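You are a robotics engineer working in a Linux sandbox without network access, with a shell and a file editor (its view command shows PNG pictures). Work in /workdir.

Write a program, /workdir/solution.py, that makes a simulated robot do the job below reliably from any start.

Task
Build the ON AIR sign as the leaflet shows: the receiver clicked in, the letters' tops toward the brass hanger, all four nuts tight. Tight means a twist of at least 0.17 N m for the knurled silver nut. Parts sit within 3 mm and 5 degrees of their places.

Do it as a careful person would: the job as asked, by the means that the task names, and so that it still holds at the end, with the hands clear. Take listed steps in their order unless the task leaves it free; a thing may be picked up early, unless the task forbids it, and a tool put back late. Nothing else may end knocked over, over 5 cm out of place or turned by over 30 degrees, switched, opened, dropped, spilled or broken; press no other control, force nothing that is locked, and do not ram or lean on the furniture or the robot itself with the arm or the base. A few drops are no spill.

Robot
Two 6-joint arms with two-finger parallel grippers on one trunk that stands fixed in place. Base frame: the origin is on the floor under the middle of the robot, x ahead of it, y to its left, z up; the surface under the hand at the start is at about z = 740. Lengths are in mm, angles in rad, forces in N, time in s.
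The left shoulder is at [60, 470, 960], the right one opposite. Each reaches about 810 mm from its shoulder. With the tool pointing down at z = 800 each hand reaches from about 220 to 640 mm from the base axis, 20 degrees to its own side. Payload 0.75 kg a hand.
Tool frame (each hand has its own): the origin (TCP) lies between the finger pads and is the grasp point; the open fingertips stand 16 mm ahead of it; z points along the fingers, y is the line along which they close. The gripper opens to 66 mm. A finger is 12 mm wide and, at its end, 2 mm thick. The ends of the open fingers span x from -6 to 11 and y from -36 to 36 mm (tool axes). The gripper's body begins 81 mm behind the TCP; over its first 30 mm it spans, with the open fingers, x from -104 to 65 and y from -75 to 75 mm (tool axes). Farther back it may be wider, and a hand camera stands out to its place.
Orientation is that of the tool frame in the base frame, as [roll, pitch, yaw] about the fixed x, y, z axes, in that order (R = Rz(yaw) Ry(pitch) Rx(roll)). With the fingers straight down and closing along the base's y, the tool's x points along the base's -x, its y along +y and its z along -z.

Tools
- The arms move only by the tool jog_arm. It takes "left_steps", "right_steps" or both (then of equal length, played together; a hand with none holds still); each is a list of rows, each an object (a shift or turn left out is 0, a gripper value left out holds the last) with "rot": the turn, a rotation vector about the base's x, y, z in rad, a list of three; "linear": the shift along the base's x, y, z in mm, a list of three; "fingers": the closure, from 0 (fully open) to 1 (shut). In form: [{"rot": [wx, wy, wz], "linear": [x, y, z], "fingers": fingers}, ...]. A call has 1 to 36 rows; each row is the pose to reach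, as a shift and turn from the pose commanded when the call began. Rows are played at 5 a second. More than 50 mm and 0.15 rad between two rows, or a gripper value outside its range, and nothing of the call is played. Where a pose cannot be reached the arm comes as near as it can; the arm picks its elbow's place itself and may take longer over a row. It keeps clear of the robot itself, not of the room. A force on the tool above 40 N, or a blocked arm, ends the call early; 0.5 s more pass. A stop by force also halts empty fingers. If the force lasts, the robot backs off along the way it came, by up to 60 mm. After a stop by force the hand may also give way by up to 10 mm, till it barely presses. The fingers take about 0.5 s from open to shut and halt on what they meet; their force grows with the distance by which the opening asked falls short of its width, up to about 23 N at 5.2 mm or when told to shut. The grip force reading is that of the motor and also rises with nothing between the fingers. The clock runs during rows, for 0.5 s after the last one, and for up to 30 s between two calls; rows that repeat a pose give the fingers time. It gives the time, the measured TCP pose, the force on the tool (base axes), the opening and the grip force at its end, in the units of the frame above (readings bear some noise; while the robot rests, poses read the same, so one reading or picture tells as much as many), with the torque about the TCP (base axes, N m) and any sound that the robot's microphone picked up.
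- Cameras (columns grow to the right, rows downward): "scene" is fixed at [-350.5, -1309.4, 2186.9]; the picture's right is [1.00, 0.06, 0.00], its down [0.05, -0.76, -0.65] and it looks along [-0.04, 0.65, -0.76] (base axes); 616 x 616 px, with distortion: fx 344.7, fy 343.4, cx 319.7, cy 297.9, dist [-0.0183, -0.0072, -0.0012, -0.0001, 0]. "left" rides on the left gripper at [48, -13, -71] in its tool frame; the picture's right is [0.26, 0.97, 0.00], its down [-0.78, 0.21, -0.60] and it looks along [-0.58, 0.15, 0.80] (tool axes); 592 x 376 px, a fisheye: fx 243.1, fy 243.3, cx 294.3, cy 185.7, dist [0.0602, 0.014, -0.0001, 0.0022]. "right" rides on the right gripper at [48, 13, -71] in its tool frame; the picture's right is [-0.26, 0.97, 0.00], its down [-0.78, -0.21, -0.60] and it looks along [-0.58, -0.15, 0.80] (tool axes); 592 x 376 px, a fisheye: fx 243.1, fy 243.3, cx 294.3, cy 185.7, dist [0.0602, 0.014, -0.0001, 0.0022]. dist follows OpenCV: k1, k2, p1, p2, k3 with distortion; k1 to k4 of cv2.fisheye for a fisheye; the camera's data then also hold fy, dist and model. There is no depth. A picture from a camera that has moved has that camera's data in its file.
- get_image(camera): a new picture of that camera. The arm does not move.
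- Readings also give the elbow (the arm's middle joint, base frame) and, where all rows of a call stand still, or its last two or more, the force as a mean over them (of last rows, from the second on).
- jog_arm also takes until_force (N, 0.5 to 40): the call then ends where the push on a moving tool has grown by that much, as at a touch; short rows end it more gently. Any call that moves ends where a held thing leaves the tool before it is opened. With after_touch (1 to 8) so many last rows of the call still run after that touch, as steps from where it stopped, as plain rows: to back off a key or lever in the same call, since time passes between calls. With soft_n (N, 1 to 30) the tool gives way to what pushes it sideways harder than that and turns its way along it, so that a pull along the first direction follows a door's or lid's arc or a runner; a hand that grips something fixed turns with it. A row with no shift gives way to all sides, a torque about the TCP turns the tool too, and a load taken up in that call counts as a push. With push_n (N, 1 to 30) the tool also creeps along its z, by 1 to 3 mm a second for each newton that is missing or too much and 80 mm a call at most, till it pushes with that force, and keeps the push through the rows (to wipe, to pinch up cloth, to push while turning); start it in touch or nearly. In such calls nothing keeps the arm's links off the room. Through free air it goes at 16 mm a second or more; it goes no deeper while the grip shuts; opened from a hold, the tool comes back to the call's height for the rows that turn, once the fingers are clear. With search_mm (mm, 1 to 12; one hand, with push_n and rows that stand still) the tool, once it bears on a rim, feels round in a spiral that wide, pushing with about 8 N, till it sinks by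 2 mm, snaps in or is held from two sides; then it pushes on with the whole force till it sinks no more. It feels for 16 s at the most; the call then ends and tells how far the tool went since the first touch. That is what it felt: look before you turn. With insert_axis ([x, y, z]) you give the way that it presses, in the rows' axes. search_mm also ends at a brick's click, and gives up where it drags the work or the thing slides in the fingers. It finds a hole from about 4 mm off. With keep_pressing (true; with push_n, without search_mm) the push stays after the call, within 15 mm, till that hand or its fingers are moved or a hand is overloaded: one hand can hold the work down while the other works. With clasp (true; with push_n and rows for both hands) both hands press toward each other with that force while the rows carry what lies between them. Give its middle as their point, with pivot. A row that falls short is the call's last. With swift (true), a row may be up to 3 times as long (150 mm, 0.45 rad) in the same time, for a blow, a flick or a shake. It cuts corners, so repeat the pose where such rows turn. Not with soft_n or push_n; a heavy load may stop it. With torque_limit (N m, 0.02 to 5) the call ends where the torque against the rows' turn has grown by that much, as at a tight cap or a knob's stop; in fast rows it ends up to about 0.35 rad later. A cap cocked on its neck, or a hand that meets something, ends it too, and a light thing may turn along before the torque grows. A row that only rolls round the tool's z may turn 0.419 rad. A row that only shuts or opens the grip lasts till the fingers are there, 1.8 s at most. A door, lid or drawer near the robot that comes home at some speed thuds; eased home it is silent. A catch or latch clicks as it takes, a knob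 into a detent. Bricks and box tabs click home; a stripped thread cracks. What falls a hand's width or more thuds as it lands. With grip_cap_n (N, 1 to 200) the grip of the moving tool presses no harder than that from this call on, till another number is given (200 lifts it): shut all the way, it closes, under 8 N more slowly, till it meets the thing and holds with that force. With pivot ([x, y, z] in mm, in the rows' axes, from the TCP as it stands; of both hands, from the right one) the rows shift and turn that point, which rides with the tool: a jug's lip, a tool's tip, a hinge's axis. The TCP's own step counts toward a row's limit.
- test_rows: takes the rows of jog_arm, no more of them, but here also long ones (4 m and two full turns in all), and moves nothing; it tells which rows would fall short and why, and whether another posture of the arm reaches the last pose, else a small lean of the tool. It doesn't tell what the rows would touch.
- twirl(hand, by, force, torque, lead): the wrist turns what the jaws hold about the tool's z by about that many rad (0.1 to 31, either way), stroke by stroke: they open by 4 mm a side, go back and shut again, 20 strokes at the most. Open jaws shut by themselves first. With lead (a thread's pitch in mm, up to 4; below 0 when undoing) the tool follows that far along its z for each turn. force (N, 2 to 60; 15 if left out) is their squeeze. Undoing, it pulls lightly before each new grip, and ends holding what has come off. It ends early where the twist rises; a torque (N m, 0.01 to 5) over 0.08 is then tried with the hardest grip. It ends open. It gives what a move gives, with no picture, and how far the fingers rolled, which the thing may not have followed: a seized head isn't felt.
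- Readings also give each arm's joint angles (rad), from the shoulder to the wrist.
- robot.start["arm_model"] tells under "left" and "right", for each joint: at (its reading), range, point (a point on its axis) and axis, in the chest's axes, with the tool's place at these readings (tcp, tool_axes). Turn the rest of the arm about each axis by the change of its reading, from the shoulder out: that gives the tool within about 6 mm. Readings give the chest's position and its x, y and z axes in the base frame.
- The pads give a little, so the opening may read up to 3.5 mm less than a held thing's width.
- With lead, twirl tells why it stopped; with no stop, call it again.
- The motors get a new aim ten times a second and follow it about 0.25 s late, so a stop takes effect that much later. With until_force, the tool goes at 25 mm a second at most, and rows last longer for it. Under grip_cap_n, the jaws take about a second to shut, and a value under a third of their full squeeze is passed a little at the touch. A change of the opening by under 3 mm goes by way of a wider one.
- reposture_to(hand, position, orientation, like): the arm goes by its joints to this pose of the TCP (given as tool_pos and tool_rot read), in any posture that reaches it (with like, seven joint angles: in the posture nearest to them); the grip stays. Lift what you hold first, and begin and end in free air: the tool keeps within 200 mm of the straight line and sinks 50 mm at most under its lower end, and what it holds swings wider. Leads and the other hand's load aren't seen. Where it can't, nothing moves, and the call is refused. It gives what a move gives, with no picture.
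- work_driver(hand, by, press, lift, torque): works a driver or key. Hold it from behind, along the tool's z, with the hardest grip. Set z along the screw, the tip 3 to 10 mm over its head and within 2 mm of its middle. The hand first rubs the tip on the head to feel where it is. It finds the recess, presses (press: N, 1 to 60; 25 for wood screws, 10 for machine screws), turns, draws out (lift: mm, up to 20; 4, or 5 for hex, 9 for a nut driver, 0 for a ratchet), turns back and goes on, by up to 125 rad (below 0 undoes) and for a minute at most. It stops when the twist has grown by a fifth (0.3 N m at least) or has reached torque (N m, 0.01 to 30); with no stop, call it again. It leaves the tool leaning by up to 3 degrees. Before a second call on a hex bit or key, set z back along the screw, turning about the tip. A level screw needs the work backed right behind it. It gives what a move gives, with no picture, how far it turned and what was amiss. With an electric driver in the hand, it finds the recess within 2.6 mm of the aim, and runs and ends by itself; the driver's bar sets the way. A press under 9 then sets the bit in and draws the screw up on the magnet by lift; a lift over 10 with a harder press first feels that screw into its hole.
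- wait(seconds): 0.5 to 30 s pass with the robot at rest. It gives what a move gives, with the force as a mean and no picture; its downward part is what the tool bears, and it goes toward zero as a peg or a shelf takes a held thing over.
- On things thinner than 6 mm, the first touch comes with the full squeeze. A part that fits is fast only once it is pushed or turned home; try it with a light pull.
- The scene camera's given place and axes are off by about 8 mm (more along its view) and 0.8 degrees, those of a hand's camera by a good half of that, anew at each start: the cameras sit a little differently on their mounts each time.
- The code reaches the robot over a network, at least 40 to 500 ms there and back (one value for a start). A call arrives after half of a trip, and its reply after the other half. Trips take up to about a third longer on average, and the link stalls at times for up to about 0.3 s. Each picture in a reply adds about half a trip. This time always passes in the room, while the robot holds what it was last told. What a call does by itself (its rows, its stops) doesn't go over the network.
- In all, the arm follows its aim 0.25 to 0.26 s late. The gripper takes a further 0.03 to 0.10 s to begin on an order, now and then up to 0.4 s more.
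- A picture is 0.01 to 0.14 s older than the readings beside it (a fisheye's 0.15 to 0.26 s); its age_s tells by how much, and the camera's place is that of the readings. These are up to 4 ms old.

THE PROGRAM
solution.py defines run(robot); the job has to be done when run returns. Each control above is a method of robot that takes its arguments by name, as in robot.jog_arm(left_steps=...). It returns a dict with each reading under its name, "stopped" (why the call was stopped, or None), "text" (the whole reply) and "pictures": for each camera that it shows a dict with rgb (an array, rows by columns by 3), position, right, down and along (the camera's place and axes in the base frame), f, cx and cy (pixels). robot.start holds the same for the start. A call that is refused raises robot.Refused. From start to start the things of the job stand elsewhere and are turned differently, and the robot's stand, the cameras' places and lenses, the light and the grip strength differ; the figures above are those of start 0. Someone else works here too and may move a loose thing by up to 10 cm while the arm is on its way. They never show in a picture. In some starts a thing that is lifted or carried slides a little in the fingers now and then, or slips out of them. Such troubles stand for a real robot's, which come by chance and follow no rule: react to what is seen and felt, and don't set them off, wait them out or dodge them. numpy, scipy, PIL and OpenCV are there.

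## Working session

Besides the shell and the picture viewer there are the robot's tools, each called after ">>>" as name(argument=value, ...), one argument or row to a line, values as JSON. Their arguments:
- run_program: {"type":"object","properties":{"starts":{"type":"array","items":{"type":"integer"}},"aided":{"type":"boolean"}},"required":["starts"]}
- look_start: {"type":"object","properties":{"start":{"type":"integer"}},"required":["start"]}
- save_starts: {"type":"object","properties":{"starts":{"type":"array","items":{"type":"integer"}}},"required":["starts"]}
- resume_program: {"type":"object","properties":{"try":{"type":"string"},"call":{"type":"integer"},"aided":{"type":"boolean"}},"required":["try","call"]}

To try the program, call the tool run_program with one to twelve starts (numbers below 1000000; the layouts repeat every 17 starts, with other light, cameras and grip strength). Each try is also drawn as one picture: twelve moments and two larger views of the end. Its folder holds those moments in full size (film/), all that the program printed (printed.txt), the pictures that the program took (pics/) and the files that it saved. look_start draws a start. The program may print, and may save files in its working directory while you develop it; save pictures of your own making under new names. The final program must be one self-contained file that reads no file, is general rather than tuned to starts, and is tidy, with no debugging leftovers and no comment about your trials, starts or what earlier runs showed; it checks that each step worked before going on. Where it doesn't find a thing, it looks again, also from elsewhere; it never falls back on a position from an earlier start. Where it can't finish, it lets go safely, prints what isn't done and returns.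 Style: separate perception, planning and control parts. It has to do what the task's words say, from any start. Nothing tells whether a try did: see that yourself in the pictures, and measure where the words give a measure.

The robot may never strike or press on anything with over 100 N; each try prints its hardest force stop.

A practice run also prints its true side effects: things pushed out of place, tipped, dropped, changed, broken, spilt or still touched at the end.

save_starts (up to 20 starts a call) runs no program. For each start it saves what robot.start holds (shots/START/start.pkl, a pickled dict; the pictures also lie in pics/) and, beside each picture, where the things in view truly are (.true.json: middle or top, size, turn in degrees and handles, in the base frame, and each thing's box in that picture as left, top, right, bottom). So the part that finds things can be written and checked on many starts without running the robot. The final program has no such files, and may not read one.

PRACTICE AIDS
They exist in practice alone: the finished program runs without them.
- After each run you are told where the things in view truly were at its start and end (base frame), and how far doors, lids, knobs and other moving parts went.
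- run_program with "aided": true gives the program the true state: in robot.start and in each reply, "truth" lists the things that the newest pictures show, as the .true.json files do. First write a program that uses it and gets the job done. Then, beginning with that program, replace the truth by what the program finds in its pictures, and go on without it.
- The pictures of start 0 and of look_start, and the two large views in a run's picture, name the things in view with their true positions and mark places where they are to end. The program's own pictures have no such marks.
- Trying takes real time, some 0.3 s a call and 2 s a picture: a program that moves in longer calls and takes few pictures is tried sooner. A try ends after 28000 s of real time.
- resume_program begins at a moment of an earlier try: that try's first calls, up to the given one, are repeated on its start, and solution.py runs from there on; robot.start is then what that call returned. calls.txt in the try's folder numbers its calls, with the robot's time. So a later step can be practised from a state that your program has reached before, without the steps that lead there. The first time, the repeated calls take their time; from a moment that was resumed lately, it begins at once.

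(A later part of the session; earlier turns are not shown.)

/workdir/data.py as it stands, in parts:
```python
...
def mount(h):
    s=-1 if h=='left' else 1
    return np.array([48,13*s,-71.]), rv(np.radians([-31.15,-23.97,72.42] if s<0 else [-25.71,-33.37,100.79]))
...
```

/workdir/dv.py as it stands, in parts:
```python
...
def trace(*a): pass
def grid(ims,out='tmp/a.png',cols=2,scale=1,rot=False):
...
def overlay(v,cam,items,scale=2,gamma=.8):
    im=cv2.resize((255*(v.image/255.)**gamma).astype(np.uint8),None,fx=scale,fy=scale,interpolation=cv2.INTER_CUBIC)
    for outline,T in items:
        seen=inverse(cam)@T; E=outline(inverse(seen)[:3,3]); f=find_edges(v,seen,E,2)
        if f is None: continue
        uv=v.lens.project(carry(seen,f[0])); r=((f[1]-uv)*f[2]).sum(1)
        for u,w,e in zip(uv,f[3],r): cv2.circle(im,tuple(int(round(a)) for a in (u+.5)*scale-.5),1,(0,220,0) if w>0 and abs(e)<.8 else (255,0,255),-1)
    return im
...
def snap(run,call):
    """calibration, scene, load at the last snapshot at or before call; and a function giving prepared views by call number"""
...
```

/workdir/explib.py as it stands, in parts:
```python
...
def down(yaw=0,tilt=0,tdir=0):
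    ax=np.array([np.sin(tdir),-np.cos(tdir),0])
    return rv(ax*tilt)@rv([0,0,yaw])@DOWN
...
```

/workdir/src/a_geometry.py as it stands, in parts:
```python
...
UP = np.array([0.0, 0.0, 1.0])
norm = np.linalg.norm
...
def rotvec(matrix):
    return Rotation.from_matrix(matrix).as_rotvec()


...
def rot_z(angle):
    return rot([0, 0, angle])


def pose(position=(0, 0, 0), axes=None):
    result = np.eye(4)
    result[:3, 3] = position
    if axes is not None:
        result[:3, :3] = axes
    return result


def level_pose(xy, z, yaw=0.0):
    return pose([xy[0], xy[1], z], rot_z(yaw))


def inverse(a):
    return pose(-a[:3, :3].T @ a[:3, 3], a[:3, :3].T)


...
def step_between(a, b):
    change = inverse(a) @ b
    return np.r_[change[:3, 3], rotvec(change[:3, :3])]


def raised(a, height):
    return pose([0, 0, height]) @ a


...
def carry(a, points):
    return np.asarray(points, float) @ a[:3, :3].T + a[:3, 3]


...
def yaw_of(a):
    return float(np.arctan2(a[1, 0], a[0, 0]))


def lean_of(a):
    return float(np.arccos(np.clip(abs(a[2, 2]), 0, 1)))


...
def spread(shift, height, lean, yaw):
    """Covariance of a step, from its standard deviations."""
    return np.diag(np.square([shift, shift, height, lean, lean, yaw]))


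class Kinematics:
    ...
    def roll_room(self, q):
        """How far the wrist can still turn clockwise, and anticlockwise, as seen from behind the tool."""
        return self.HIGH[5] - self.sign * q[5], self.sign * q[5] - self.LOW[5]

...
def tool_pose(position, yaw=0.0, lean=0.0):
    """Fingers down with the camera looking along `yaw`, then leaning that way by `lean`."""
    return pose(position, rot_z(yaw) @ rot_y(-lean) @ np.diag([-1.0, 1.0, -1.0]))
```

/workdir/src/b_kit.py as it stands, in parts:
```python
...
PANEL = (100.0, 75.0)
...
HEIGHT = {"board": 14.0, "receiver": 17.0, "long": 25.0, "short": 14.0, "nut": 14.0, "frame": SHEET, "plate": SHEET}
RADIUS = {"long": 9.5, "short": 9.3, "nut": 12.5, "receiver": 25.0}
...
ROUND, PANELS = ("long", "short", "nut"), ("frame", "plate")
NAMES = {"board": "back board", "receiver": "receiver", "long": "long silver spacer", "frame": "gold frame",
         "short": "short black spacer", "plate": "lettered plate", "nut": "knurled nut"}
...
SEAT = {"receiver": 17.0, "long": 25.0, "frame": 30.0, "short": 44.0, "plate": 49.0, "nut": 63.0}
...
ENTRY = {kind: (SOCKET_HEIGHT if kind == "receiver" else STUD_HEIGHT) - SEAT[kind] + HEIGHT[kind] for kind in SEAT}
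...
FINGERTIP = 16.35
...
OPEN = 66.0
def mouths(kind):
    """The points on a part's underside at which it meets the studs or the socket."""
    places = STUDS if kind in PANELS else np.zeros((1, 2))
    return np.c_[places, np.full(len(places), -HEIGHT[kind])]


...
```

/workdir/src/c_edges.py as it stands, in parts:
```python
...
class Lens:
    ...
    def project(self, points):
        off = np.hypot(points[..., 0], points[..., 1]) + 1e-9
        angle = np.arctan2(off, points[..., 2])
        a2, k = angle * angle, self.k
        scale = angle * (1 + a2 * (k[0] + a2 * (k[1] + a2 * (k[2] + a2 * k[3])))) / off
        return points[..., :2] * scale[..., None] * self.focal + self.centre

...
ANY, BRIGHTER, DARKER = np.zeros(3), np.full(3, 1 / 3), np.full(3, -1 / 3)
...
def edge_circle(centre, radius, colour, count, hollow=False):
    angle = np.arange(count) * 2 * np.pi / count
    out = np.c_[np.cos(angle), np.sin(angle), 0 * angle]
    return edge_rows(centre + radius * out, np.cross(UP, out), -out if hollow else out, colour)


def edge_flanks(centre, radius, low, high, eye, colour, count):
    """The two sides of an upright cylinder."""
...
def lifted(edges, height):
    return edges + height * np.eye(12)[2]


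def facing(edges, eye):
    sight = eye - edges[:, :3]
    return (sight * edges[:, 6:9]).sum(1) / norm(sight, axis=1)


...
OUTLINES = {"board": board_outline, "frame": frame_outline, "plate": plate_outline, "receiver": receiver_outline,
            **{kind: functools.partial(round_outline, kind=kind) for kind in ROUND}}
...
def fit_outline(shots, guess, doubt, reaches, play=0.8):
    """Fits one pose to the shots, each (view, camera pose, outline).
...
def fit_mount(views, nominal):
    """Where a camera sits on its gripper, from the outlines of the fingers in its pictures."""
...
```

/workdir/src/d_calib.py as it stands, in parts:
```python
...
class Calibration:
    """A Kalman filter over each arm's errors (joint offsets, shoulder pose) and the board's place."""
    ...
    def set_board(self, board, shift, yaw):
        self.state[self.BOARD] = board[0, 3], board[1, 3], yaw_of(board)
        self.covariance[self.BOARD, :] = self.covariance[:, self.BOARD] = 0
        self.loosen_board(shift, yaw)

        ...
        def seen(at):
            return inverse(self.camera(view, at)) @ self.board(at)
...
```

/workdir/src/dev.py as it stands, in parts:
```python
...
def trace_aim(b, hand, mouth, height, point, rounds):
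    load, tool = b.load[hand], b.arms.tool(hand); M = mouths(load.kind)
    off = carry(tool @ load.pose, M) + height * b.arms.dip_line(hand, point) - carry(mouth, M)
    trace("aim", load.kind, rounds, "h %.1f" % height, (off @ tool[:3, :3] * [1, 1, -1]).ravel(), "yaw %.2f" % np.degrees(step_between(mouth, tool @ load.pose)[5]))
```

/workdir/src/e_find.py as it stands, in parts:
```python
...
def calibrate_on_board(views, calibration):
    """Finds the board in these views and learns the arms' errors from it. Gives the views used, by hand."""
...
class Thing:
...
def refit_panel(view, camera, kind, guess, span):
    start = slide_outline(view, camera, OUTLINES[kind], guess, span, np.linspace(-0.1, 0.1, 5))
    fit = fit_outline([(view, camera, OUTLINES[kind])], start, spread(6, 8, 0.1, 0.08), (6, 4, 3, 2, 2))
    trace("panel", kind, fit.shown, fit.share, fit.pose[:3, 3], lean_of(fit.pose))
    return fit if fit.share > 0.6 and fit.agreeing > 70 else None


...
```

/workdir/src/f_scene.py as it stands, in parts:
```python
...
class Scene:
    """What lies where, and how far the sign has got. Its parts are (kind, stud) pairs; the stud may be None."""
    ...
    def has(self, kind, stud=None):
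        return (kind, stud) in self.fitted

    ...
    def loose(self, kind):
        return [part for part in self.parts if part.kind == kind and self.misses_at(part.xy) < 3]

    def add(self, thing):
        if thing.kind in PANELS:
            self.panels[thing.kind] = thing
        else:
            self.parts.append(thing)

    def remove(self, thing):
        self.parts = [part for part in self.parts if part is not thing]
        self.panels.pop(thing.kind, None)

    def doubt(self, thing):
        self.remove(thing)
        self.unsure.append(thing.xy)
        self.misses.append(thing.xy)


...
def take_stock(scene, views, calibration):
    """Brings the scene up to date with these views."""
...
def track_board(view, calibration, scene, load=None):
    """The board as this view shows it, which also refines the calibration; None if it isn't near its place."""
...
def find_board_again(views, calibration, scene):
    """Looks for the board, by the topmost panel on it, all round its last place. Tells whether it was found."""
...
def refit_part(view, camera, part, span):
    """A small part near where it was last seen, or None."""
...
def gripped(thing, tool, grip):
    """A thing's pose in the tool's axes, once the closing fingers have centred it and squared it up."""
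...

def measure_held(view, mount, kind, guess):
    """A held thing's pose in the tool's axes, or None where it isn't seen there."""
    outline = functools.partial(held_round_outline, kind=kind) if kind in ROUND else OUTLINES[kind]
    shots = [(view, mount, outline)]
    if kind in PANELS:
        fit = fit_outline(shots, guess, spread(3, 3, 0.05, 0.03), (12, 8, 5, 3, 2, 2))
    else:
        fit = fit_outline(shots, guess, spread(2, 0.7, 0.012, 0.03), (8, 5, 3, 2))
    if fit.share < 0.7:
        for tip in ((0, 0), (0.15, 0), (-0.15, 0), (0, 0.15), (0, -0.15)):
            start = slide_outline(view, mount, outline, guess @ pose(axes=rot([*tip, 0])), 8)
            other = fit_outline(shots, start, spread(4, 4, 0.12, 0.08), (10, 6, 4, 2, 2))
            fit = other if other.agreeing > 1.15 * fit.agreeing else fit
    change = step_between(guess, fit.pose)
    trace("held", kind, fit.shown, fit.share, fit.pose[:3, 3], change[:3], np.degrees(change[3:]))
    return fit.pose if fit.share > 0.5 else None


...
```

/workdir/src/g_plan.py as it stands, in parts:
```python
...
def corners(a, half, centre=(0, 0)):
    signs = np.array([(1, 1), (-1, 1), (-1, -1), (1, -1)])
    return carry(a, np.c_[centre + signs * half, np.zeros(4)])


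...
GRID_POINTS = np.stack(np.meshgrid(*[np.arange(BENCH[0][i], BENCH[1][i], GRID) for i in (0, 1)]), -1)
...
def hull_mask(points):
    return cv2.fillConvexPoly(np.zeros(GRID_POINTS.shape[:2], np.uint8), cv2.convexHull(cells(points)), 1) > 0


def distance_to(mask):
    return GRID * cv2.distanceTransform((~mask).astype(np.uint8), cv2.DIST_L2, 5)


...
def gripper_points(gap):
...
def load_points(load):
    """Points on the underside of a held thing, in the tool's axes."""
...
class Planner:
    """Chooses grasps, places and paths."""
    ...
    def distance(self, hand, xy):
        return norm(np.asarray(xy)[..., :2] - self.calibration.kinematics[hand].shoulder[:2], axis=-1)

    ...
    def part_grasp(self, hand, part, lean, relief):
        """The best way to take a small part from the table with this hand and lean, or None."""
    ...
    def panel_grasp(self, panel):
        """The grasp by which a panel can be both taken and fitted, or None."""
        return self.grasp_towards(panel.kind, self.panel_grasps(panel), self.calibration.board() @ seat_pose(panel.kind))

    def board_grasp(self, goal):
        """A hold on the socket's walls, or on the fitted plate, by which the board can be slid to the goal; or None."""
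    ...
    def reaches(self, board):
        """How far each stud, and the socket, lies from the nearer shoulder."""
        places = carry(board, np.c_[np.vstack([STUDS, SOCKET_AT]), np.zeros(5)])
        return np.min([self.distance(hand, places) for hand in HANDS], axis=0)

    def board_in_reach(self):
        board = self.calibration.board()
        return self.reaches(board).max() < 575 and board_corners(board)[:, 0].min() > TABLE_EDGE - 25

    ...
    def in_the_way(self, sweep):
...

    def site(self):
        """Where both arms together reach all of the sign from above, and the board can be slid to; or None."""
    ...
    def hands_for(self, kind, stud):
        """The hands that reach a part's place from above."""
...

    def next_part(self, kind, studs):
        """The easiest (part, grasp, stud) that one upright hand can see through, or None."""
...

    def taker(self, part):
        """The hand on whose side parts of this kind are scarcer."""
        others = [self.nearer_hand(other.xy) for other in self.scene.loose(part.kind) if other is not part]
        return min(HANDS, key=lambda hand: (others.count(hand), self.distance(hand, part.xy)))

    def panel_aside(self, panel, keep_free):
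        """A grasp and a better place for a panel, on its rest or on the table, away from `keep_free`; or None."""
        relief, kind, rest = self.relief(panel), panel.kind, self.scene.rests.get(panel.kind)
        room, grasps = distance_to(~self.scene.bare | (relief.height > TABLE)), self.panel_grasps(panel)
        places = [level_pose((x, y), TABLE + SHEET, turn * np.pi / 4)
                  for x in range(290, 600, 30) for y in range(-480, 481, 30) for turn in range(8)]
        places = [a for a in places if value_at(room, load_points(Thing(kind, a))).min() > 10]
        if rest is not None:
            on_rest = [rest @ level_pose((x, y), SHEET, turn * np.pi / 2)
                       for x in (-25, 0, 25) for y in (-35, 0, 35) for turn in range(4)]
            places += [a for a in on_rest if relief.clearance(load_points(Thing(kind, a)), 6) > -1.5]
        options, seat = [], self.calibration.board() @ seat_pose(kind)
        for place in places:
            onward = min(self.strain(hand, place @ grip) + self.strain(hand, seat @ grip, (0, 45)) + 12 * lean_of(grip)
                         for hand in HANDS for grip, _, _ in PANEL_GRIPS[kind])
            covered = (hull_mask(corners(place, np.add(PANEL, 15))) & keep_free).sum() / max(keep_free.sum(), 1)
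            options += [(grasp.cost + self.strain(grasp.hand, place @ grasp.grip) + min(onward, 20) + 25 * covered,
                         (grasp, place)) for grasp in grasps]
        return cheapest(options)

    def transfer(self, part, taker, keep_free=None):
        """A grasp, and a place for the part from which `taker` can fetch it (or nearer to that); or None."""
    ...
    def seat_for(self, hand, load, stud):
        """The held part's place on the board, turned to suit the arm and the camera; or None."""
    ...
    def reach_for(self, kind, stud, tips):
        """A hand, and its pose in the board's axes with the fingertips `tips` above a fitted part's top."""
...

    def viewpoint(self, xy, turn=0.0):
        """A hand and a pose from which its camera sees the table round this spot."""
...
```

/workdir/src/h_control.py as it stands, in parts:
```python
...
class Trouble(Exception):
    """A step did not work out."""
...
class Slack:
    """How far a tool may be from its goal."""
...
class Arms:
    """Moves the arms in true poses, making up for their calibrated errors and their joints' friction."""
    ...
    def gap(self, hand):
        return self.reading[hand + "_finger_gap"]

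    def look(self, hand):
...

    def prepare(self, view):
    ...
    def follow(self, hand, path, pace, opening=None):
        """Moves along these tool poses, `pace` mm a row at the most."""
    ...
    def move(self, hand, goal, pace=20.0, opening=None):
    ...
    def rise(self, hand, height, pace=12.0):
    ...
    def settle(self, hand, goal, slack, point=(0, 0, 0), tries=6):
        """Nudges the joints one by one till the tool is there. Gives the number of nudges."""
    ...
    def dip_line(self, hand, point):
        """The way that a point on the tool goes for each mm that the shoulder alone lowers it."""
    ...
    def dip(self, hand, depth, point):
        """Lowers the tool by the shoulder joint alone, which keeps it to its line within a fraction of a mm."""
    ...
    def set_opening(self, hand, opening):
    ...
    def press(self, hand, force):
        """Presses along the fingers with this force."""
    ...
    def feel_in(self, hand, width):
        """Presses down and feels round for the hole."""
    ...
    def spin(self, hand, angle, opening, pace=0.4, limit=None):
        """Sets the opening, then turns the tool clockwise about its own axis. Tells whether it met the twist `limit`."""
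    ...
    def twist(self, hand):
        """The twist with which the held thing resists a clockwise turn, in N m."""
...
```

```bash
cd /workdir && cat > src/i_handling.py <<'P'
@dataclass(eq=False)
class Load(Thing):
    """A held thing: its pose in the tool's axes, how it was taken, and from where."""
    grasp: Grasp = None
    source: np.ndarray = None


class Handler:
    """Gets about, looks, takes things and puts them down."""

    # The left hand's views of the table as (x, y, z, yaw, lean, opening); the right hand's are their mirror image.
    SURVEY = [(280, 400, 930, 0, -0.15, 66), (290, 230, 930, 0, -0.1, 66), (290, 60, 930, 0, -0.1, 66),
              (400, 40, 920, -0.9, 0, 66), (380, 100, 900, -0.2, 0.1, 33), (470, 70, 920, -0.5, 0.3, 66),
              (540, 230, 930, -0.2, 0.3, 66), (480, 230, 930, -1.4, 0.1, 66), (530, 400, 930, 0, 0.1, 66),
              (410, 400, 930, 0, 0, 66)]
    SIDE = {"left": 1, "right": -1}
    CLEAR_HEIGHT = 850.0

    def __init__(self, robot):
        self.calibration, self.scene = Calibration(), Scene()
        self.arms = Arms(robot, self.calibration)
        self.planner = Planner(self.calibration, self.scene)
        self.load = {hand: None for hand in HANDS}
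        self.survey_shifts = itertools.cycle((0, 25, -15, 45))

    # ----- getting about and looking

    def travel(self, hand, goal, opening=None):
        other = HANDS[hand == "left"]
        if self.SIDE[other] * self.arms.tool(other)[1, 3] < 330 and self.SIDE[hand] * goal[1, 3] < 330:
            self.park(other)
        load = self.load[hand]
        points = gripper_points(round(max(self.arms.gap(hand), opening or 0)))
        points = points if load is None else np.vstack([points, load_points(load)])
        path = self.planner.path(hand, self.arms.tool(hand), goal, points, self.planner.relief())
        if path is None:
            raise Trouble("a pose was out of reach")
        self.arms.follow(hand, path, 22.0 if load and load.kind in PANELS else 36.0, opening)

    def park(self, hand):
        self.travel(hand, tool_pose([280, 400 * self.SIDE[hand], 930], 0, -0.15), None if self.load[hand] else OPEN)

    def look_at(self, xy, turn):
        hand, tool = self.planner.viewpoint(xy, turn)
        self.travel(hand, tool, OPEN)
        return self.arms.look(hand)

    def look_again(self, xy):
        take_stock(self.scene, [self.look_at(xy, turn) for turn in (-0.8, 0.8)], self.calibration)

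    def look_over_table(self):
        """Pictures of the whole table, each time from other places."""
        views, shift = [], next(self.survey_shifts)
        for hand, side in self.SIDE.items():
            for x, y, z, yaw, lean, opening in self.SURVEY:
                self.travel(hand, tool_pose([x - abs(shift), side * (y + shift), z], side * yaw, lean), opening)
                views.append(self.arms.look(hand))
        return views

    def survey(self):
        """Calibrates the cameras and the arms, and finds out what lies where."""
        for hand in HANDS:
            self.park(hand)
        views = self.look_over_table()
        for hand in HANDS:
            own = [view for view in views if view.hand == hand]
            self.calibration.mount[hand] = fit_mount(own, self.arms.nominal_mount[hand])[0]
        views = [self.arms.prepare(view) for view in views]
        if not all(calibrate_on_board(views, self.calibration).values()):
            raise Trouble("the back board wasn't found")
        take_stock(self.scene, views, self.calibration)

    def sight(self, hand, insist=False):
        """The board as the hand's camera sees it now; the hand's load is measured in the same picture."""
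        view = self.arms.look(hand)
        if self.load[hand]:
            self.check_load(hand, view)
        board = track_board(view, self.calibration, self.scene, self.load[hand])
        if board is None and insist:
            raise Trouble("the back board was no longer in its place")
        return self.calibration.board() if board is None else board

    def find_board(self):
        xy = self.calibration.board()[:2, 3]
        view = self.look_at(xy, 0.0)
        if track_board(view, self.calibration, self.scene) is None:
            views = [view] + [self.look_at(xy, turn) for turn in (-0.8, 0.8)]
            if not find_board_again(views, self.calibration, self.scene) \
                    and not find_board_again(self.look_over_table(), self.calibration, self.scene):
                raise Trouble("the back board wasn't found")

    # ----- taking and putting down

    def refit(self, hand, thing, span):
        """Corrects a thing's pose by a new picture. Tells whether the thing was seen."""
        view = self.arms.look(hand)
        camera = self.calibration.camera(view)
        if thing.kind in PANELS:
            fit = refit_panel(view, camera, thing.kind, thing.pose, span)
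            found = fit and fit.pose
        else:
            found = refit_part(view, camera, thing, span)
        if found is not None:
            thing.pose = found
        return found is not None

    def grips(self, grasp):
        return grasp.width - 4.5 < self.arms.gap(grasp.hand) < grasp.width + 1.5

    def close_on(self, grasp, kind):
        self.arms.set_opening(grasp.hand, 0)
        trace("grip", kind, self.arms.gap(grasp.hand), grasp.width)
        if not self.grips(grasp):
            raise Trouble(f"the fingers missed the {NAMES[kind]}")

    def take(self, thing, grasp):
        hand, arms = grasp.hand, self.arms
        trace("TAKE", thing.kind, hand, thing.xy, "lean", lean_of(grasp.grip), "cost", float(grasp.cost))
        try:
            self.travel(hand, raised(thing.pose @ grasp.grip, 70), OPEN)
            self.refit(hand, thing, 12)
            arms.move(hand, raised(thing.pose @ grasp.grip, max(HEIGHT[thing.kind], 14) + 10), opening=grasp.opening)
            if not self.refit(hand, thing, 6):
                raise Trouble(f"the {NAMES[thing.kind]} was no longer in its place")
            arms.move(hand, thing.pose @ grasp.grip, 8)
            arms.settle(hand, thing.pose @ grasp.grip, Slack(1.2, 1.2, 0.02, 0.03), tries=3)
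            self.refit(hand, thing, 3)
            self.close_on(grasp, thing.kind)
        except Trouble:
            self.scene.doubt(thing)
            raise
        self.load[hand] = Load(thing.kind, gripped(thing, arms.tool(hand), grasp.grip), grasp=grasp, source=thing.pose)
        self.scene.remove(thing)
        if thing.kind in PANELS:
            self.scene.uncovered.append(thing.xy)
        arms.rise(hand, 40, 10)
        self.check_load(hand, arms.look(hand))

    def holds(self, hand):
        return self.arms.gap(hand) > self.load[hand].grasp.width - 4.5

    def check_load(self, hand, view):
        """Measures where the load sits between the fingers."""
        load = self.load[hand]
        if not self.holds(hand):
            raise Trouble(f"the {NAMES[load.kind]} slipped out of the fingers")
        held = measure_held(view, self.calibration.mount[hand], load.kind, load.pose)
        if held is not None:
            load.pose = held

    def put_down(self, hand, place):
        arms, load = self.arms, self.load[hand]
        self.travel(hand, raised(place, 25) @ inverse(load.pose))
        self.check_load(hand, arms.look(hand))
        arms.move(hand, raised(place, 3) @ inverse(load.pose), 8)
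        arms.dip(hand, (arms.tool(hand) @ load.pose)[2, 3] - place[2, 3] + 3, carry(load.pose, -HEIGHT[load.kind] * UP))
        now = arms.tool(hand) @ load.pose
        trace("put", now[:3, 3] - place[:3, 3], np.degrees(lean_of(now)))
        thing = Thing(load.kind, level_pose(now[:2, 3], place[2, 3], yaw_of(now)))
        arms.set_opening(hand, load.grasp.opening)
        self.load[hand] = None
        self.scene.add(thing)
        arms.rise(hand, 40)
        if not self.refit(hand, thing, 8):
            self.scene.remove(thing)
            self.scene.unsure.append(thing.xy)
            raise Trouble(f"the {NAMES[thing.kind]} didn't stay where it was put")

    def shift(self, thing, keep_free=None, taker=None):
        """Puts a thing somewhere handier, outside `keep_free`. Tells whether there was a way to."""
        if thing.kind in PANELS:
            plan = self.planner.panel_aside(thing, keep_free)
        else:
            plan = self.planner.transfer(thing, taker or self.planner.taker(thing), keep_free)
        if plan is not None:
            grasp, place = plan
            self.take(thing, grasp)
            self.put_down(grasp.hand, place)
        return plan is not None

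    def withdraw(self, hand):
        """Lifts a hand straight up out of the work, with its load or else with loosened fingers."""
        arms, load = self.arms, self.load[hand]
        if load and not self.holds(hand):
            self.scene.unsure.append(arms.tool(hand)[:2, 3])
            self.load[hand] = load = None
        if not load and arms.gap(hand) < OPEN - 4:
            arms.set_opening(hand, arms.gap(hand) + 8)
        height = min(self.CLEAR_HEIGHT - arms.tool(hand)[2, 3], 80)
        if height > 3:
            arms.rise(hand, height, 8 if load else 12)

    def free_hands(self):
        for hand in HANDS:
            self.withdraw(hand)
            if self.load[hand]:
                self.put_down(hand, self.load[hand].source)

    def recover(self):
        """After a setback: empties the hands and looks again at all that may have changed."""
        self.free_hands()
        if self.scene.bare is not None:
            self.find_board()
        while self.scene.unsure:
            self.look_again(self.scene.unsure.pop())


P
cat > src/j_job.py <<'P'
# =====================================================================================
# The job
# =====================================================================================

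class Builder(Handler):
    """Builds the sign in the leaflet's order, one checked step after another."""

    ORDER = [(kind, stud) for kind in ("receiver", "long", "frame", "short", "plate", "nut")
             for stud in (range(4) if kind in ROUND else [None])]
    MOST_STEPS, MOST_SETBACKS = 110, 20
    # While a nut is turned: the opening between strokes, and the fingertips' height over the seated nut's top.
    NUT_OPENING, NUT_TIPS = 31.0, -8.0

    def __init__(self, robot):
        super().__init__(robot)
        self.sited, self.searches = False, 0

    # ----- the board

    def slide_board(self, goal):
        grasp, arms = self.planner.board_grasp(goal), self.arms
        if grasp is None:
            raise Trouble("the back board can't be taken hold of")
        hand = grasp.hand
        trace("SLIDE", hand, goal[:3, 3], lean_of(grasp.grip), grasp.width)
        self.travel(hand, raised(self.calibration.board() @ grasp.grip, 40 if self.scene.has("plate") else 80), OPEN)
        arms.move(hand, raised(self.sight(hand, insist=True) @ grasp.grip, 22), opening=grasp.opening)
        hold = self.sight(hand, insist=True) @ grasp.grip
        arms.move(hand, hold, 8)
        arms.settle(hand, raised(hold, -0.5), Slack(1.5, 1.0, 0.02, 0.03), tries=3)
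        board = self.sight(hand)
        self.close_on(grasp, "board")
        held = inverse(arms.tool(hand)) @ board
        try:
            arms.move(hand, goal @ inverse(held), 7)
        finally:
            self.calibration.set_board(arms.tool(hand) @ held, 6, 0.1)
        self.leave(hand)

    def bring_board(self):
        """Slides the board to where the arms reach all of it, after moving aside what lies in its way."""
        goal = self.planner.site()
        if goal is None:
            raise Trouble("no place was found for the back board")
        sweep = self.planner.sweep(goal)
        for _ in range(10):
            parts = self.planner.in_the_way(sweep)
            if not parts:
                self.slide_board(goal)
                self.sited = True
                return
            if not any(self.shift(part, sweep) for part in parts):
                break
        raise Trouble("the way for the back board can't be cleared")

    def leave(self, hand):
        """Lets go of the sign and sees where that has got to."""
        self.withdraw(hand)
        self.arms.set_opening(hand, OPEN)
        self.sight(hand, insist=True)

    # ----- fitting

    def depths(self, hand, seat):
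        """How deep the load is over its studs or in its socket, at each mouth, and how far it is to the side."""
        load, board = self.load[hand], self.sight(hand)
        off = carry(inverse(board) @ self.arms.tool(hand) @ load.pose, mouths(load.kind)) - carry(seat, mouths(load.kind))
        trace("depths", ENTRY[load.kind] - off[:, 2], "aside", (off @ (seat @ inverse(load.pose))[:3, :3])[:, :2].ravel(), "F", self.arms.reading[hand + "_wrist_force"])
        return ENTRY[load.kind] - off[:, 2], norm(off[:, :2], axis=1).max()

    def aim(self, hand, seat):
        """Brings the load to 3 mm above its studs or socket, on the line that a dip will follow. Gives its height."""
        load, arms = self.load[hand], self.arms
        mouth = raised(seat, ENTRY[load.kind])
        slack = Slack(0.5, 1.5, 0.012, 0.03 if load.kind in ROUND else 0.01 if load.kind == "receiver" else 0.004)
        for _ in range(4):
            board = self.sight(hand)
            point = carry(load.pose, -HEIGHT[load.kind] * UP)
            goal = pose(-3 * arms.dip_line(hand, point)) @ board @ mouth @ inverse(load.pose)
            if arms.settle(hand, goal, slack, point, tries=3) == 0:
                break
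        height = (arms.tool(hand) @ load.pose)[2, 3] - (board @ mouth)[2, 3]
        trace_aim(self, hand, board @ mouth, height, point, _)
        return height

    def introduce(self, hand, seat):
        """Gets the load started on its studs or in its socket; a nut only onto its stud's tip."""
        load, arms = self.load[hand], self.arms
        mouth = raised(seat, ENTRY[load.kind])
        self.travel(hand, self.calibration.board() @ raised(mouth, 20) @ inverse(load.pose))
        for attempt in range(5):
            board = self.sight(hand, insist=True)
            if has_slid(load.kind, load.pose, load.grasp.grip):
                raise Trouble(f"the {NAMES[load.kind]} has slid in the fingers")
            arms.move(hand, board @ raised(mouth, 5) @ inverse(load.pose), 10)
            arms.dip(hand, self.aim(hand, seat) + 7, carry(load.pose, -HEIGHT[load.kind] * UP))
            depths, aside = self.depths(hand, seat)
            if load.kind == "nut":
                if aside < 1.5 and depths[0] > -1.5:
                    return
            else:
                if depths.min() < 2.5:
                    arms.feel_in(hand, 3 + attempt // 2)
                    depths, aside = self.depths(hand, seat)
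                if depths.min() > 2.5 and aside < 3:
                    return
            arms.rise(hand, max(depths.max(), 0) + 10, 6)
        raise Trouble(f"the {NAMES[load.kind]} would not go into its place")

    def lower(self, hand, seat):
        load = self.load[hand]
        for _ in range(3):
            self.arms.move(hand, self.calibration.board() @ raised(seat, -1.5) @ inverse(load.pose), 6)
            if self.depths(hand, seat)[0].min() > ENTRY[load.kind] - 4:
                return
        raise Trouble(f"the {NAMES[load.kind]} stuck on its way down")

    def start_nut(self, hand, seat):
        """Turns the held nut onto its stud, and off again unless it runs true."""
        arms, room = self.arms, self.arms.roll_room(hand)[0]
        bound = arms.spin(hand, room, 0, 0.25, limit=0.15)
        depths, aside = self.depths(hand, seat)
        if bound or aside > 2.5 or depths[0] > 5:
            ahead, back = arms.roll_room(hand)
            arms.spin(hand, -min(room - ahead + 1, back), 0, 0.25)
            raise Trouble("the nut did not take on its stud")

    def tighten(self, hand, stud):
        """Runs the nut between the fingers down, stroke by stroke, till it withstands a last slow twist."""
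        arms = self.arms
        height = self.calibration.board()[2, 3] + SEAT["nut"] + self.NUT_TIPS + FINGERTIP
        for _ in range(12):
            arms.spin(hand, -arms.roll_room(hand)[1], self.NUT_OPENING)
            if abs(arms.tool(hand)[2, 3] - height) > 2:
                arms.dip(hand, arms.tool(hand)[2, 3] - height, FINGERTIP * UP)
            stopped = arms.spin(hand, arms.roll_room(hand)[0], 0, limit=0.2)
            trace("stroke", _, stopped, arms.roll_room(hand)[1], arms.tool(hand)[:3, 3], arms.twist(hand), arms.gap(hand))
            if arms.gap(hand) < RADIUS["nut"]:
                self.scene.fitted.discard(("nut", stud))
                self.scene.unsure.append(arms.tool(hand)[:2, 3])
                raise Trouble("the nut came off its stud")
            if stopped or arms.twist(hand) > 0.25:
                arms.spin(hand, min(0.0, arms.roll_room(hand)[0] - 1.2), self.NUT_OPENING)
                stopped = arms.spin(hand, 1.2, 0, 0.08, limit=0.3)
                trace("proof", stopped, arms.roll_room(hand)[1], arms.twist(hand))
                if stopped or arms.twist(hand) > 0.27:
                    return
        raise Trouble("the nut would not get tight")

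    def click_in(self, hand):
        for force in (14, 19):
            if "snap" not in self.arms.sounds:
                self.arms.press(hand, force)
        if "snap" not in self.arms.sounds:
            raise Trouble("the receiver did not click")

    def fasten(self, hand, kind, stud):
        if kind == "receiver":
            self.click_in(hand)
        elif kind == "nut":
            self.tighten(hand, stud)
        self.scene.fastened.add((kind, stud))
        self.leave(hand)
        trace_seated(self, hand, kind, stud)

    def fit(self, thing, grasp, stud=None):
        hand, kind = grasp.hand, thing.kind
        self.take(thing, grasp)
        seat = self.planner.seat_for(hand, self.load[hand], stud)
        if seat is None:
            raise Trouble(f"the place of the {NAMES[kind]} is out of reach")
        trace("FIT", kind, stud, hand, self.planner.distance(hand, carry(self.calibration.board(), seat[:3, 3])))
        self.introduce(hand, seat)
        if kind == "nut":
            self.start_nut(hand, seat)
        elif kind != "receiver":
            self.lower(hand, seat)
        self.load[hand] = None
        self.scene.fitted.add((kind, stud))
        self.fasten(hand, kind, stud)

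    def return_to(self, kind, stud):
        """Comes back to a part that is in its place but not yet fast: round a nut, or on top of the receiver."""
        arms = self.arms
        hand, tool = self.planner.reach_for(kind, stud, self.NUT_TIPS if kind == "nut" else 0.0)
        if tool is None:
            raise Trouble(f"the {NAMES[kind]} is out of reach")
        self.travel(hand, self.calibration.board() @ raised(tool, 45), OPEN)
        arms.move(hand, self.sight(hand, insist=True) @ raised(tool, 18), 10, self.NUT_OPENING + 3 if kind == "nut" else 0)
        point = FINGERTIP * UP
        above = pose(-16 * arms.dip_line(hand, point)) @ self.sight(hand) @ tool
        arms.settle(hand, above, Slack(0.8, 1.5, 0.012, 0.1), point)
        arms.dip(hand, 16, point)
        self.fasten(hand, kind, stud)

    # ----- the order of things

    def search(self, kind):
        """For want of a thing to take: looks where a panel lay, moves what hinders or hides it, or looks all over."""
        scene = self.scene
        if scene.uncovered:
            return self.look_again(scene.uncovered.pop())
        for part in scene.loose(kind):
            if any(self.shift(thing, disc_mask(part.xy, 90)) for thing in self.planner.hindrances(part)):
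                return
        self.searches += 1
        plate = scene.panels.get("plate")
        if kind == "short" and plate and self.searches % 2 and self.shift(plate, hull_mask(corners(plate.pose, PANEL))):
            return
        take_stock(scene, self.look_over_table(), self.calibration)
        if not scene.loose(kind) and kind not in scene.panels:
            raise Trouble(f"no {NAMES[kind]} was found")

    def fit_panel(self, kind):
        panel = self.scene.panels.get(kind)
        grasp = panel and self.planner.panel_grasp(panel)
        if grasp:
            self.fit(panel, grasp)
        elif panel is None:
            self.search(kind)
        elif not self.shift(panel):
            raise Trouble(f"the {NAMES[kind]} is out of reach")

    def fit_part(self, kind, studs):
        choice = self.planner.next_part(kind, studs)
        if choice is not None:
            self.fit(*choice)
        elif not any(self.shift(part, taker=self.planner.hands_for(kind, studs[0])[0]) for part in self.scene.loose(kind)):
            self.search(kind)

    def undone(self):
        return [entry for entry in self.ORDER if entry not in self.scene.fastened]

    def advance(self):
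        """Takes the next step."""
        kind = self.undone()[0][0]
        studs = [stud for other, stud in self.undone() if other == kind]
        slack = [stud for stud in studs if self.scene.has(kind, stud)]
        trace("STEP", kind, studs, "t", float(self.arms.reading["t"]))
        if self.scene.bare is None:
            self.survey()
        elif not self.planner.board_in_reach(575 if self.sited else 535):
            self.bring_board()
        elif slack:
            self.return_to(kind, slack[0])
        elif kind in PANELS:
            self.fit_panel(kind)
        else:
            self.fit_part(kind, studs)

    def build(self):
        setbacks, shaken = 0, False
        for _ in range(self.MOST_STEPS):
            if not self.undone() or setbacks == self.MOST_SETBACKS:
                break
            try:
                if shaken:
                    self.recover()
                    shaken = False
                self.advance()
            except Trouble as trouble:
                print("Setback:", trouble)
                trace("SETBACK", trouble, "t", float(self.arms.reading["t"]))
                setbacks, shaken = setbacks + 1, True

    def stand_clear(self):
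        """Lets go of everything and takes the hands away."""
        for _ in range(3):
            try:
                self.free_hands()
                for hand in HANDS:
                    self.park(hand)
                return
            except Trouble as trouble:
                print("Setback:", trouble)


def run(robot):
    builder = Builder(robot)
    builder.build()
    builder.stand_clear()
    left = [NAMES[kind] for kind, _ in builder.undone()]
    print("Not done: " + ", ".join(left) if left else "The sign is built.")
P
rm src/i_job.py
python - <<'P'
p='src/g_plan.py'; s=open(p).read()
s=s.replace('''def distance_to(mask):''','''def disc_mask(xy, radius):
    return norm(GRID_POINTS - xy, axis=2) < radius


def distance_to(mask):''')
s=s.replace('''    def board_in_reach(self):
        board = self.calibration.board()
        return self.reaches(board).max() < 575 and''','''    def board_in_reach(self, reach):
        board = self.calibration.board()
        return self.reaches(board).max() < reach and''')
s=s.replace('''            covered = (hull_mask(corners(place, np.add(PANEL, 15))) & keep_free).sum() / max(keep_free.sum(), 1)
''','''            covered = 0 if keep_free is None else hull_mask(corners(place, np.add(PANEL, 15)))[keep_free].mean()
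''')
s=s.replace('''    def taker(self, part):''','''    def hindrances(self, part):
        """The things without one of which this part could be taken, the nearest first."""
        others = [thing for thing in self.scene.parts + list(self.scene.panels.values()) if thing is not part]
        for thing in sorted(others, key=lambda thing: norm(thing.xy - part.xy)):
            relief = self.relief(part, thing)
            if norm(thing.xy - part.xy) < 250 and any(self.part_grasp(hand, part, lean, relief)
                                                      for hand in HANDS for lean in self.LEANS):
                yield thing

    def taker(self, part):''')
open(p,'w').write(s)
p='src/f_scene.py'; s=open(p).read()
s=s.replace('''def measure_held(''','''def has_slid(kind, held, grip):
    """Whether a held thing has moved so far in the fingers that it had better be taken anew."""
    change = step_between(inverse(grip), held)
    shift, tilt = (3.0, 0.07) if kind == "nut" else (8.0, 0.2)
    return norm(change[:2]) > shift or norm(change[3:5]) > tilt


def measure_held(''')
open(p,'w').write(s)
P
grep -h " held " runs/008_*/trace.txt | awk '{print $3}' | sort | uniq -c; grep -h " held nut" runs/008_start2/trace.txt | head -30 | cut -c1-150;  grep -h " held frame\| held plate" runs/008_start2/trace.txt | head -30 | cut -c1-150
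```

```text
     30 frame
      6 left
    126 long
     69 nut
     16 plate
     41 receiver
      4 right
    127 short
86 held nut 32 0.94 [ 0.21 -0.24  4.64] [ 0.07 -0.37 -0.14] [-0.38  0.14  0.  ]
88 held nut 32 0.88 [ 0.   -0.21  4.97] [ 0.07  0.2  -0.33] [-0.18  0.21  0.  ]
483 held nut 33 0.79 [ 1.74 -0.22  6.09] [ 0.04 -0.7  -0.38] [-0.06  0.05  0.  ]
485 held nut 34 0.82 [ 1.29 -0.17  6.34] [ 0.07  0.44 -0.24] [-0.51  0.49 -0.  ]
487 held nut 34 0.88 [ 1.29 -0.11  6.27] [-0.05  0.01  0.07] [-0.42  0.18 -0.  ]
489 held nut 34 0.88 [ 1.38 -0.16  6.08] [ 0.02 -0.1   0.18] [-0.48  0.27  0.  ]
493 held nut 33 0.88 [ 1.45 -0.23  5.98] [ 0.04 -0.09  0.1 ] [ 0.02 -0.02 -0.  ]
495 held nut 34 0.94 [ 1.59 -0.11  5.78] [-0.16 -0.1   0.19] [-0.32  0.12  0.  ]
500 held nut 34 0.88 [ 0.53 -0.18  6.05] [ 0.36  1.01 -0.23] [-0.73  0.4  -0.  ]
556 held nut 33 0.91 [ 2.06 -0.15  5.97] [ 0.35  0.31 -0.24] [-0.64  0.17 -0.  ]
558 held nut 33 0.97 [ 2.1  -0.13  5.91] [-0.04 -0.03  0.06] [-0.12  0.26  0.  ]
560 held nut 33 0.94 [ 2.2  -0.14  5.71] [-0.03 -0.1   0.19] [-0.3   0.26  0.  ]
564 held nut 33 0.97 [ 2.04 -0.18  5.86] [ 0.11  0.13 -0.14] [-0.15  0.26 -0.  ]
568 held nut 33 0.94 [ 1.99 -0.21  5.92] [ 0.05  0.03 -0.06] [-0.1   0.24 -0.  ]
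571 held nut 34 0.94 [ 2.04 -0.24  5.83] [ 0.   -0.06  0.08] [-0.07  0.1   0.  ]
576 held nut 34 0.85 [ 1.69 -0.3   5.78] [0.23 0.27 0.06] [-0.45  0.59  0.  ]
638 held nut 32 0.88 [3.01 0.06 5.77] [-0.79  0.87  0.46] [ 0.26  0.51 -0.  ]
640 held nut 32 0.91 [2.85 0.06 5.6 ] [ 0.11 -0.11  0.18] [ 0.33  0.4  -0.  ]
642 held nut 32 0.84 [3.02 0.02 5.29] [-0.16  0.1   0.3 ] [0.33 0.35 0.  ]
646 held nut 32 0.91 [3.12 0.02 5.13] [-0.07  0.07  0.16] [ 0.14  0.16 -0.  ]
650 held nut 32 0.91 [3.13 0.01 5.08] [-0.02  0.01  0.05] [-0.03  0.21  0.  ]
654 held nut 32 0.91 [3.2  0.   4.96] [-0.06  0.05  0.11] [-0.02  0.29 -0.  ]
659 held nut 33 0.91 [2.94 0.09 5.28] [ 0.25 -0.13 -0.3 ] [0.53 0.65 0.  ]
720 held nut 32 0.78 [1.18 0.08 5.73] [ 0.09  1.48 -0.15] [ 0.28 -0.03  0.  ]
722 held nut 32 0.84 [1.27 0.23 5.66] [0.15 0.09 0.07] [ 0.64 -0.03  0.  ]
724 held nut 32 0.88 [1.41 0.21 5.42] [-0.02  0.14  0.24] [ 0.39 -0.13 -0.  ]
727 held nut 32 0.97 [1.6  0.17 5.09] [-0.04  0.19  0.32] [ 0.44 -0.1   0.  ]
731 held nut 32 0.91 [1.6  0.11 5.05] [-0.06  0.    0.05] [0.44 0.08 0.  ]
733 held nut 32 0.97 [1.77 0.14 4.79] [0.03 0.18 0.26] [ 0.25 -0.19  0.  ]
738 held nut 31 0.97 [1.97 0.2  5.19] [ 0.06  0.18 -0.42] [ 1.03  0.35 -0.  ]
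280 held frame 105 0.94 [ 3.99 60.69  7.01] [ 1.89  0.3  -0.09] [-0.16  0.16  0.18]
282 held frame 105 0.93 [ 4.37 60.64  6.85] [0.37 0.05 0.15] [ 0.07  0.   -0.01]
284 held frame 105 0.92 [ 4.37 60.65  6.86] [ 0.   -0.   -0.01] [ 0.02 -0.02  0.03]
288 held frame 105 0.94 [ 4.31 60.66  6.9 ] [-0.06 -0.01 -0.04] [-0.04  0.02  0.  ]
292 held frame 104 0.93 [ 4.37 60.66  6.89] [ 0.07 -0.    0.01] [-0.    0.01  0.  ]
295 held frame 104 0.89 [ 4.34 60.66  6.9 ] [-0.04 -0.   -0.02] [-0.01  0.    0.02]
300 held frame 105 0.91 [ 4.18 60.67  6.93] [-0.16 -0.01 -0.03] [-0.01 -0.02 -0.01]
302 held frame 104 0.91 [ 4.05 60.66  6.57] [-0.13  0.02  0.36] [-0.25 -0.63  0.1 ]
448 held plate 210 0.62 [-10.81  -0.05  17.93] [ 0.05  0.59 -0.47] [-0.14  0.   -0.16]
451 held plate 210 0.63 [-10.86  -0.1   17.83] [0.04 0.05 0.1 ] [ 0.26 -0.14  0.01]
453 held plate 210 0.60 [-10.91  -0.09  17.82] [-0.01  0.04  0.01] [0.05 0.02 0.02]
457 held plate 210 0.60 [-10.91  -0.09  17.78] [0.01 0.   0.04] [ 0.03 -0.01 -0.  ]
459 held plate 210 0.61 [-10.86  -0.08  17.85] [-0.01 -0.05 -0.07] [-0.1  -0.02  0.01]
463 held plate 210 0.62 [-10.87  -0.07  17.77] [-0.01  0.01  0.08] [0.11 0.01 0.03]
468 held plate 210 0.61 [-10.96  -0.07  17.71] [-0.    0.09  0.06] [ 0.06 -0.25  0.1 ]
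470 held plate 210 0.62 [-10.91  -0.1   17.75] [ 0.03 -0.05 -0.04] [-0.16 -0.32 -0.05]
```

```bash
cd /workdir && cat > t20.py <<'P'
from dv import *
import re
out={}
for run in ('008_start2','008_start13','008_start3','008_start6'):
    S=pickle.load(open(f'runs/{run}/snaps.pkl','rb'))
    L=[l.split() for l in open(f'runs/{run}/trace.txt')]
    for l in L:
        if len(l)>2 and l[1]=='FIT' and l[2] in ROUND+('receiver',):
            c=int(l[0]); C,sc,load,view=snap(run,c); h=l[4]; ld=load[h]
            calls=[int(m[0]) for m in L if len(m)>2 and m[1]=='held' and c<=int(m[0])<c+20 and m[2]==l[2]][:5]
            outline=functools.partial(held_round_outline,kind=ld.kind) if ld.kind in ROUND else OUTLINES[ld.kind]
            up=pose(ld.pose[:3,3],np.diag([1.,-1,-1])@rot_z(yaw_of(pose(axes=np.diag([1.,-1,-1]))@ld.pose)))
            for i in calls:
                v=view(i); f=fit_outline([(v,C.mount[h],outline)],up,spread(2,1.5,0.08,0.03),(8,5,3,2)); g=fit_outline([(v,C.mount[h],outline)],up,spread(2,1.5,0.003,0.03),(8,5,3,2))
                out.setdefault(ld.kind,[]).append(np.r_[np.degrees(rotvec(f.pose[:3,:3]@up[:3,:3].T)[:2]),f.share,g.share,f.pose[:3,3]-g.pose[:3,3]])
for k,a in out.items(): a=np.array(a); print(k,len(a),'mean',a.mean(0),'sd',a.std(0),'max',np.abs(a[:,:2]).max(0),'minshare',a[:,2:4].min(0))
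P
python t20.py
```

```text
receiver 20 mean [ 0.04 -0.11  0.97  0.96 -0.05 -0.06  0.06] sd [0.49 0.77 0.03 0.05 0.22 0.16 0.52] max [1.11 1.22] minshare [0.89 0.85]
long 80 mean [ 0.04 -0.03  0.92  0.92 -0.02 -0.    0.02] sd [0.59 0.38 0.06 0.06 0.13 0.06 0.17] max [1.6  1.01] minshare [0.77 0.77]
short 70 mean [-0.08 -0.38  0.89  0.88  0.08  0.01 -0.07] sd [0.38 0.52 0.07 0.07 0.15 0.05 0.17] max [0.78 1.88] minshare [0.71 0.71]
nut 30 mean [-0.48  1.75  0.93  0.78  0.34 -0.08 -0.73] sd [0.8  0.54 0.05 0.06 0.43 0.12 0.62] max [2.42 2.58] minshare [0.81 0.64]
```

```bash
cd /workdir && cat > t21.py <<'P'
from dv import *
def ho(eye,rf,zf,rt):
    top, origin = edge_circle(np.zeros(3), rt, ANY, 36), np.zeros(2)
    foot = lifted(edge_circle(np.zeros(3), rf, ANY, 24), zf)
    return np.vstack([top, foot[facing(foot, eye) > 0.1], edge_flanks(origin, 12.5, -12, -3, eye, ANY, 6)])
D=[]
run='008_start2'
L=[l.split() for l in open(f'runs/{run}/trace.txt')]
ims=[]
for l in L:
    if len(l)>2 and l[1]=='FIT' and l[2]=='nut':
        c=int(l[0]); C,sc,load,view=snap(run,c); h=l[4]; ld=load[h]
        calls=[int(m[0]) for m in L if len(m)>2 and m[1]=='held' and c<=int(m[0])<c+20 and m[2]==l[2]][:5]
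        up=pose(ld.pose[:3,3],np.diag([1.,-1,-1])@rot_z(yaw_of(pose(axes=np.diag([1.,-1,-1]))@ld.pose)))
        D+=[(view(i),C.mount[h],up) for i in calls]
for rf,zf,rt in [(11.75,-14,11.75),(12.5,-14,11.75),(12.5,-13.3,11.75),(12.5,-12,11.75),(11.75,-13,11.75),(11.75,-15,11.75),(11.75,-14,12.1),(11.75,-14,11.4)]:
    a=[]
    for v,m,up in D:
        o=functools.partial(ho,rf=rf,zf=zf,rt=rt); f=fit_outline([(v,m,o)],up,spread(2,1.5,0.08,0.03),(8,5,3,2)); g=fit_outline([(v,m,o)],up,spread(2,1.5,0.003,0.03),(8,5,3,2))
        a.append(np.r_[np.degrees(rotvec(f.pose[:3,:3]@up[:3,:3].T)[:2]),f.share,g.share,g.pose[:3,3]])
    a=np.array(a); print(rf,zf,rt,a.mean(0),a.std(0))
for v,m,up in D[1::5]:
    o=functools.partial(ho,rf=11.75,zf=-14,rt=11.75); g=fit_outline([(v,m,o)],up,spread(2,1.5,0.003,0.03),(8,5,3,2))
    im=overlay(v,m,[(o,g.pose)],scale=4); u=(v.lens.project(carry(inverse(m)@g.pose,[0,0,-5.]))*4).astype(int); ims.append(im[u[1]-220:u[1]+220,u[0]-240:u[0]+240])
grid(ims,cols=2)
P
python t21.py
```

```text
11.75 -14 11.75 [-0.25  2.04  0.93  0.76  1.69  0.02  6.31] [0.67 0.37 0.04 0.04 0.71 0.22 0.36]
12.5 -14 11.75 [-0.35 -0.25  0.93  0.92  1.17 -0.06  6.96] [0.62 0.42 0.06 0.05 0.68 0.33 0.52]
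12.5 -13.3 11.75 [-0.25  0.48  0.94  0.93  1.39 -0.06  6.67] [0.57 0.33 0.05 0.04 0.64 0.29 0.43]
12.5 -12 11.75 [-0.19  1.87  0.94  0.81  1.61  0.01  6.41] [0.62 0.39 0.04 0.05 0.67 0.23 0.32]
11.75 -13 11.75 [-0.25  3.08  0.92  0.73  1.62  0.02  6.4 ] [0.77 0.59 0.05 0.05 0.67 0.23 0.51]
11.75 -15 11.75 [-0.37  0.98  0.91  0.89  1.47 -0.03  6.57] [0.69 0.3  0.05 0.04 0.64 0.26 0.36]
11.75 -14 12.1 [ 0.09  3.62  0.91  0.67  2.08 -0.02  6.32] [0.76 0.36 0.06 0.04 0.85 0.24 0.6 ]
11.75 -14 11.4 [-0.31  0.3   0.93  0.92  2.7  -0.11  4.58] [0.56 0.39 0.03 0.04 0.64 0.1  0.44]
```

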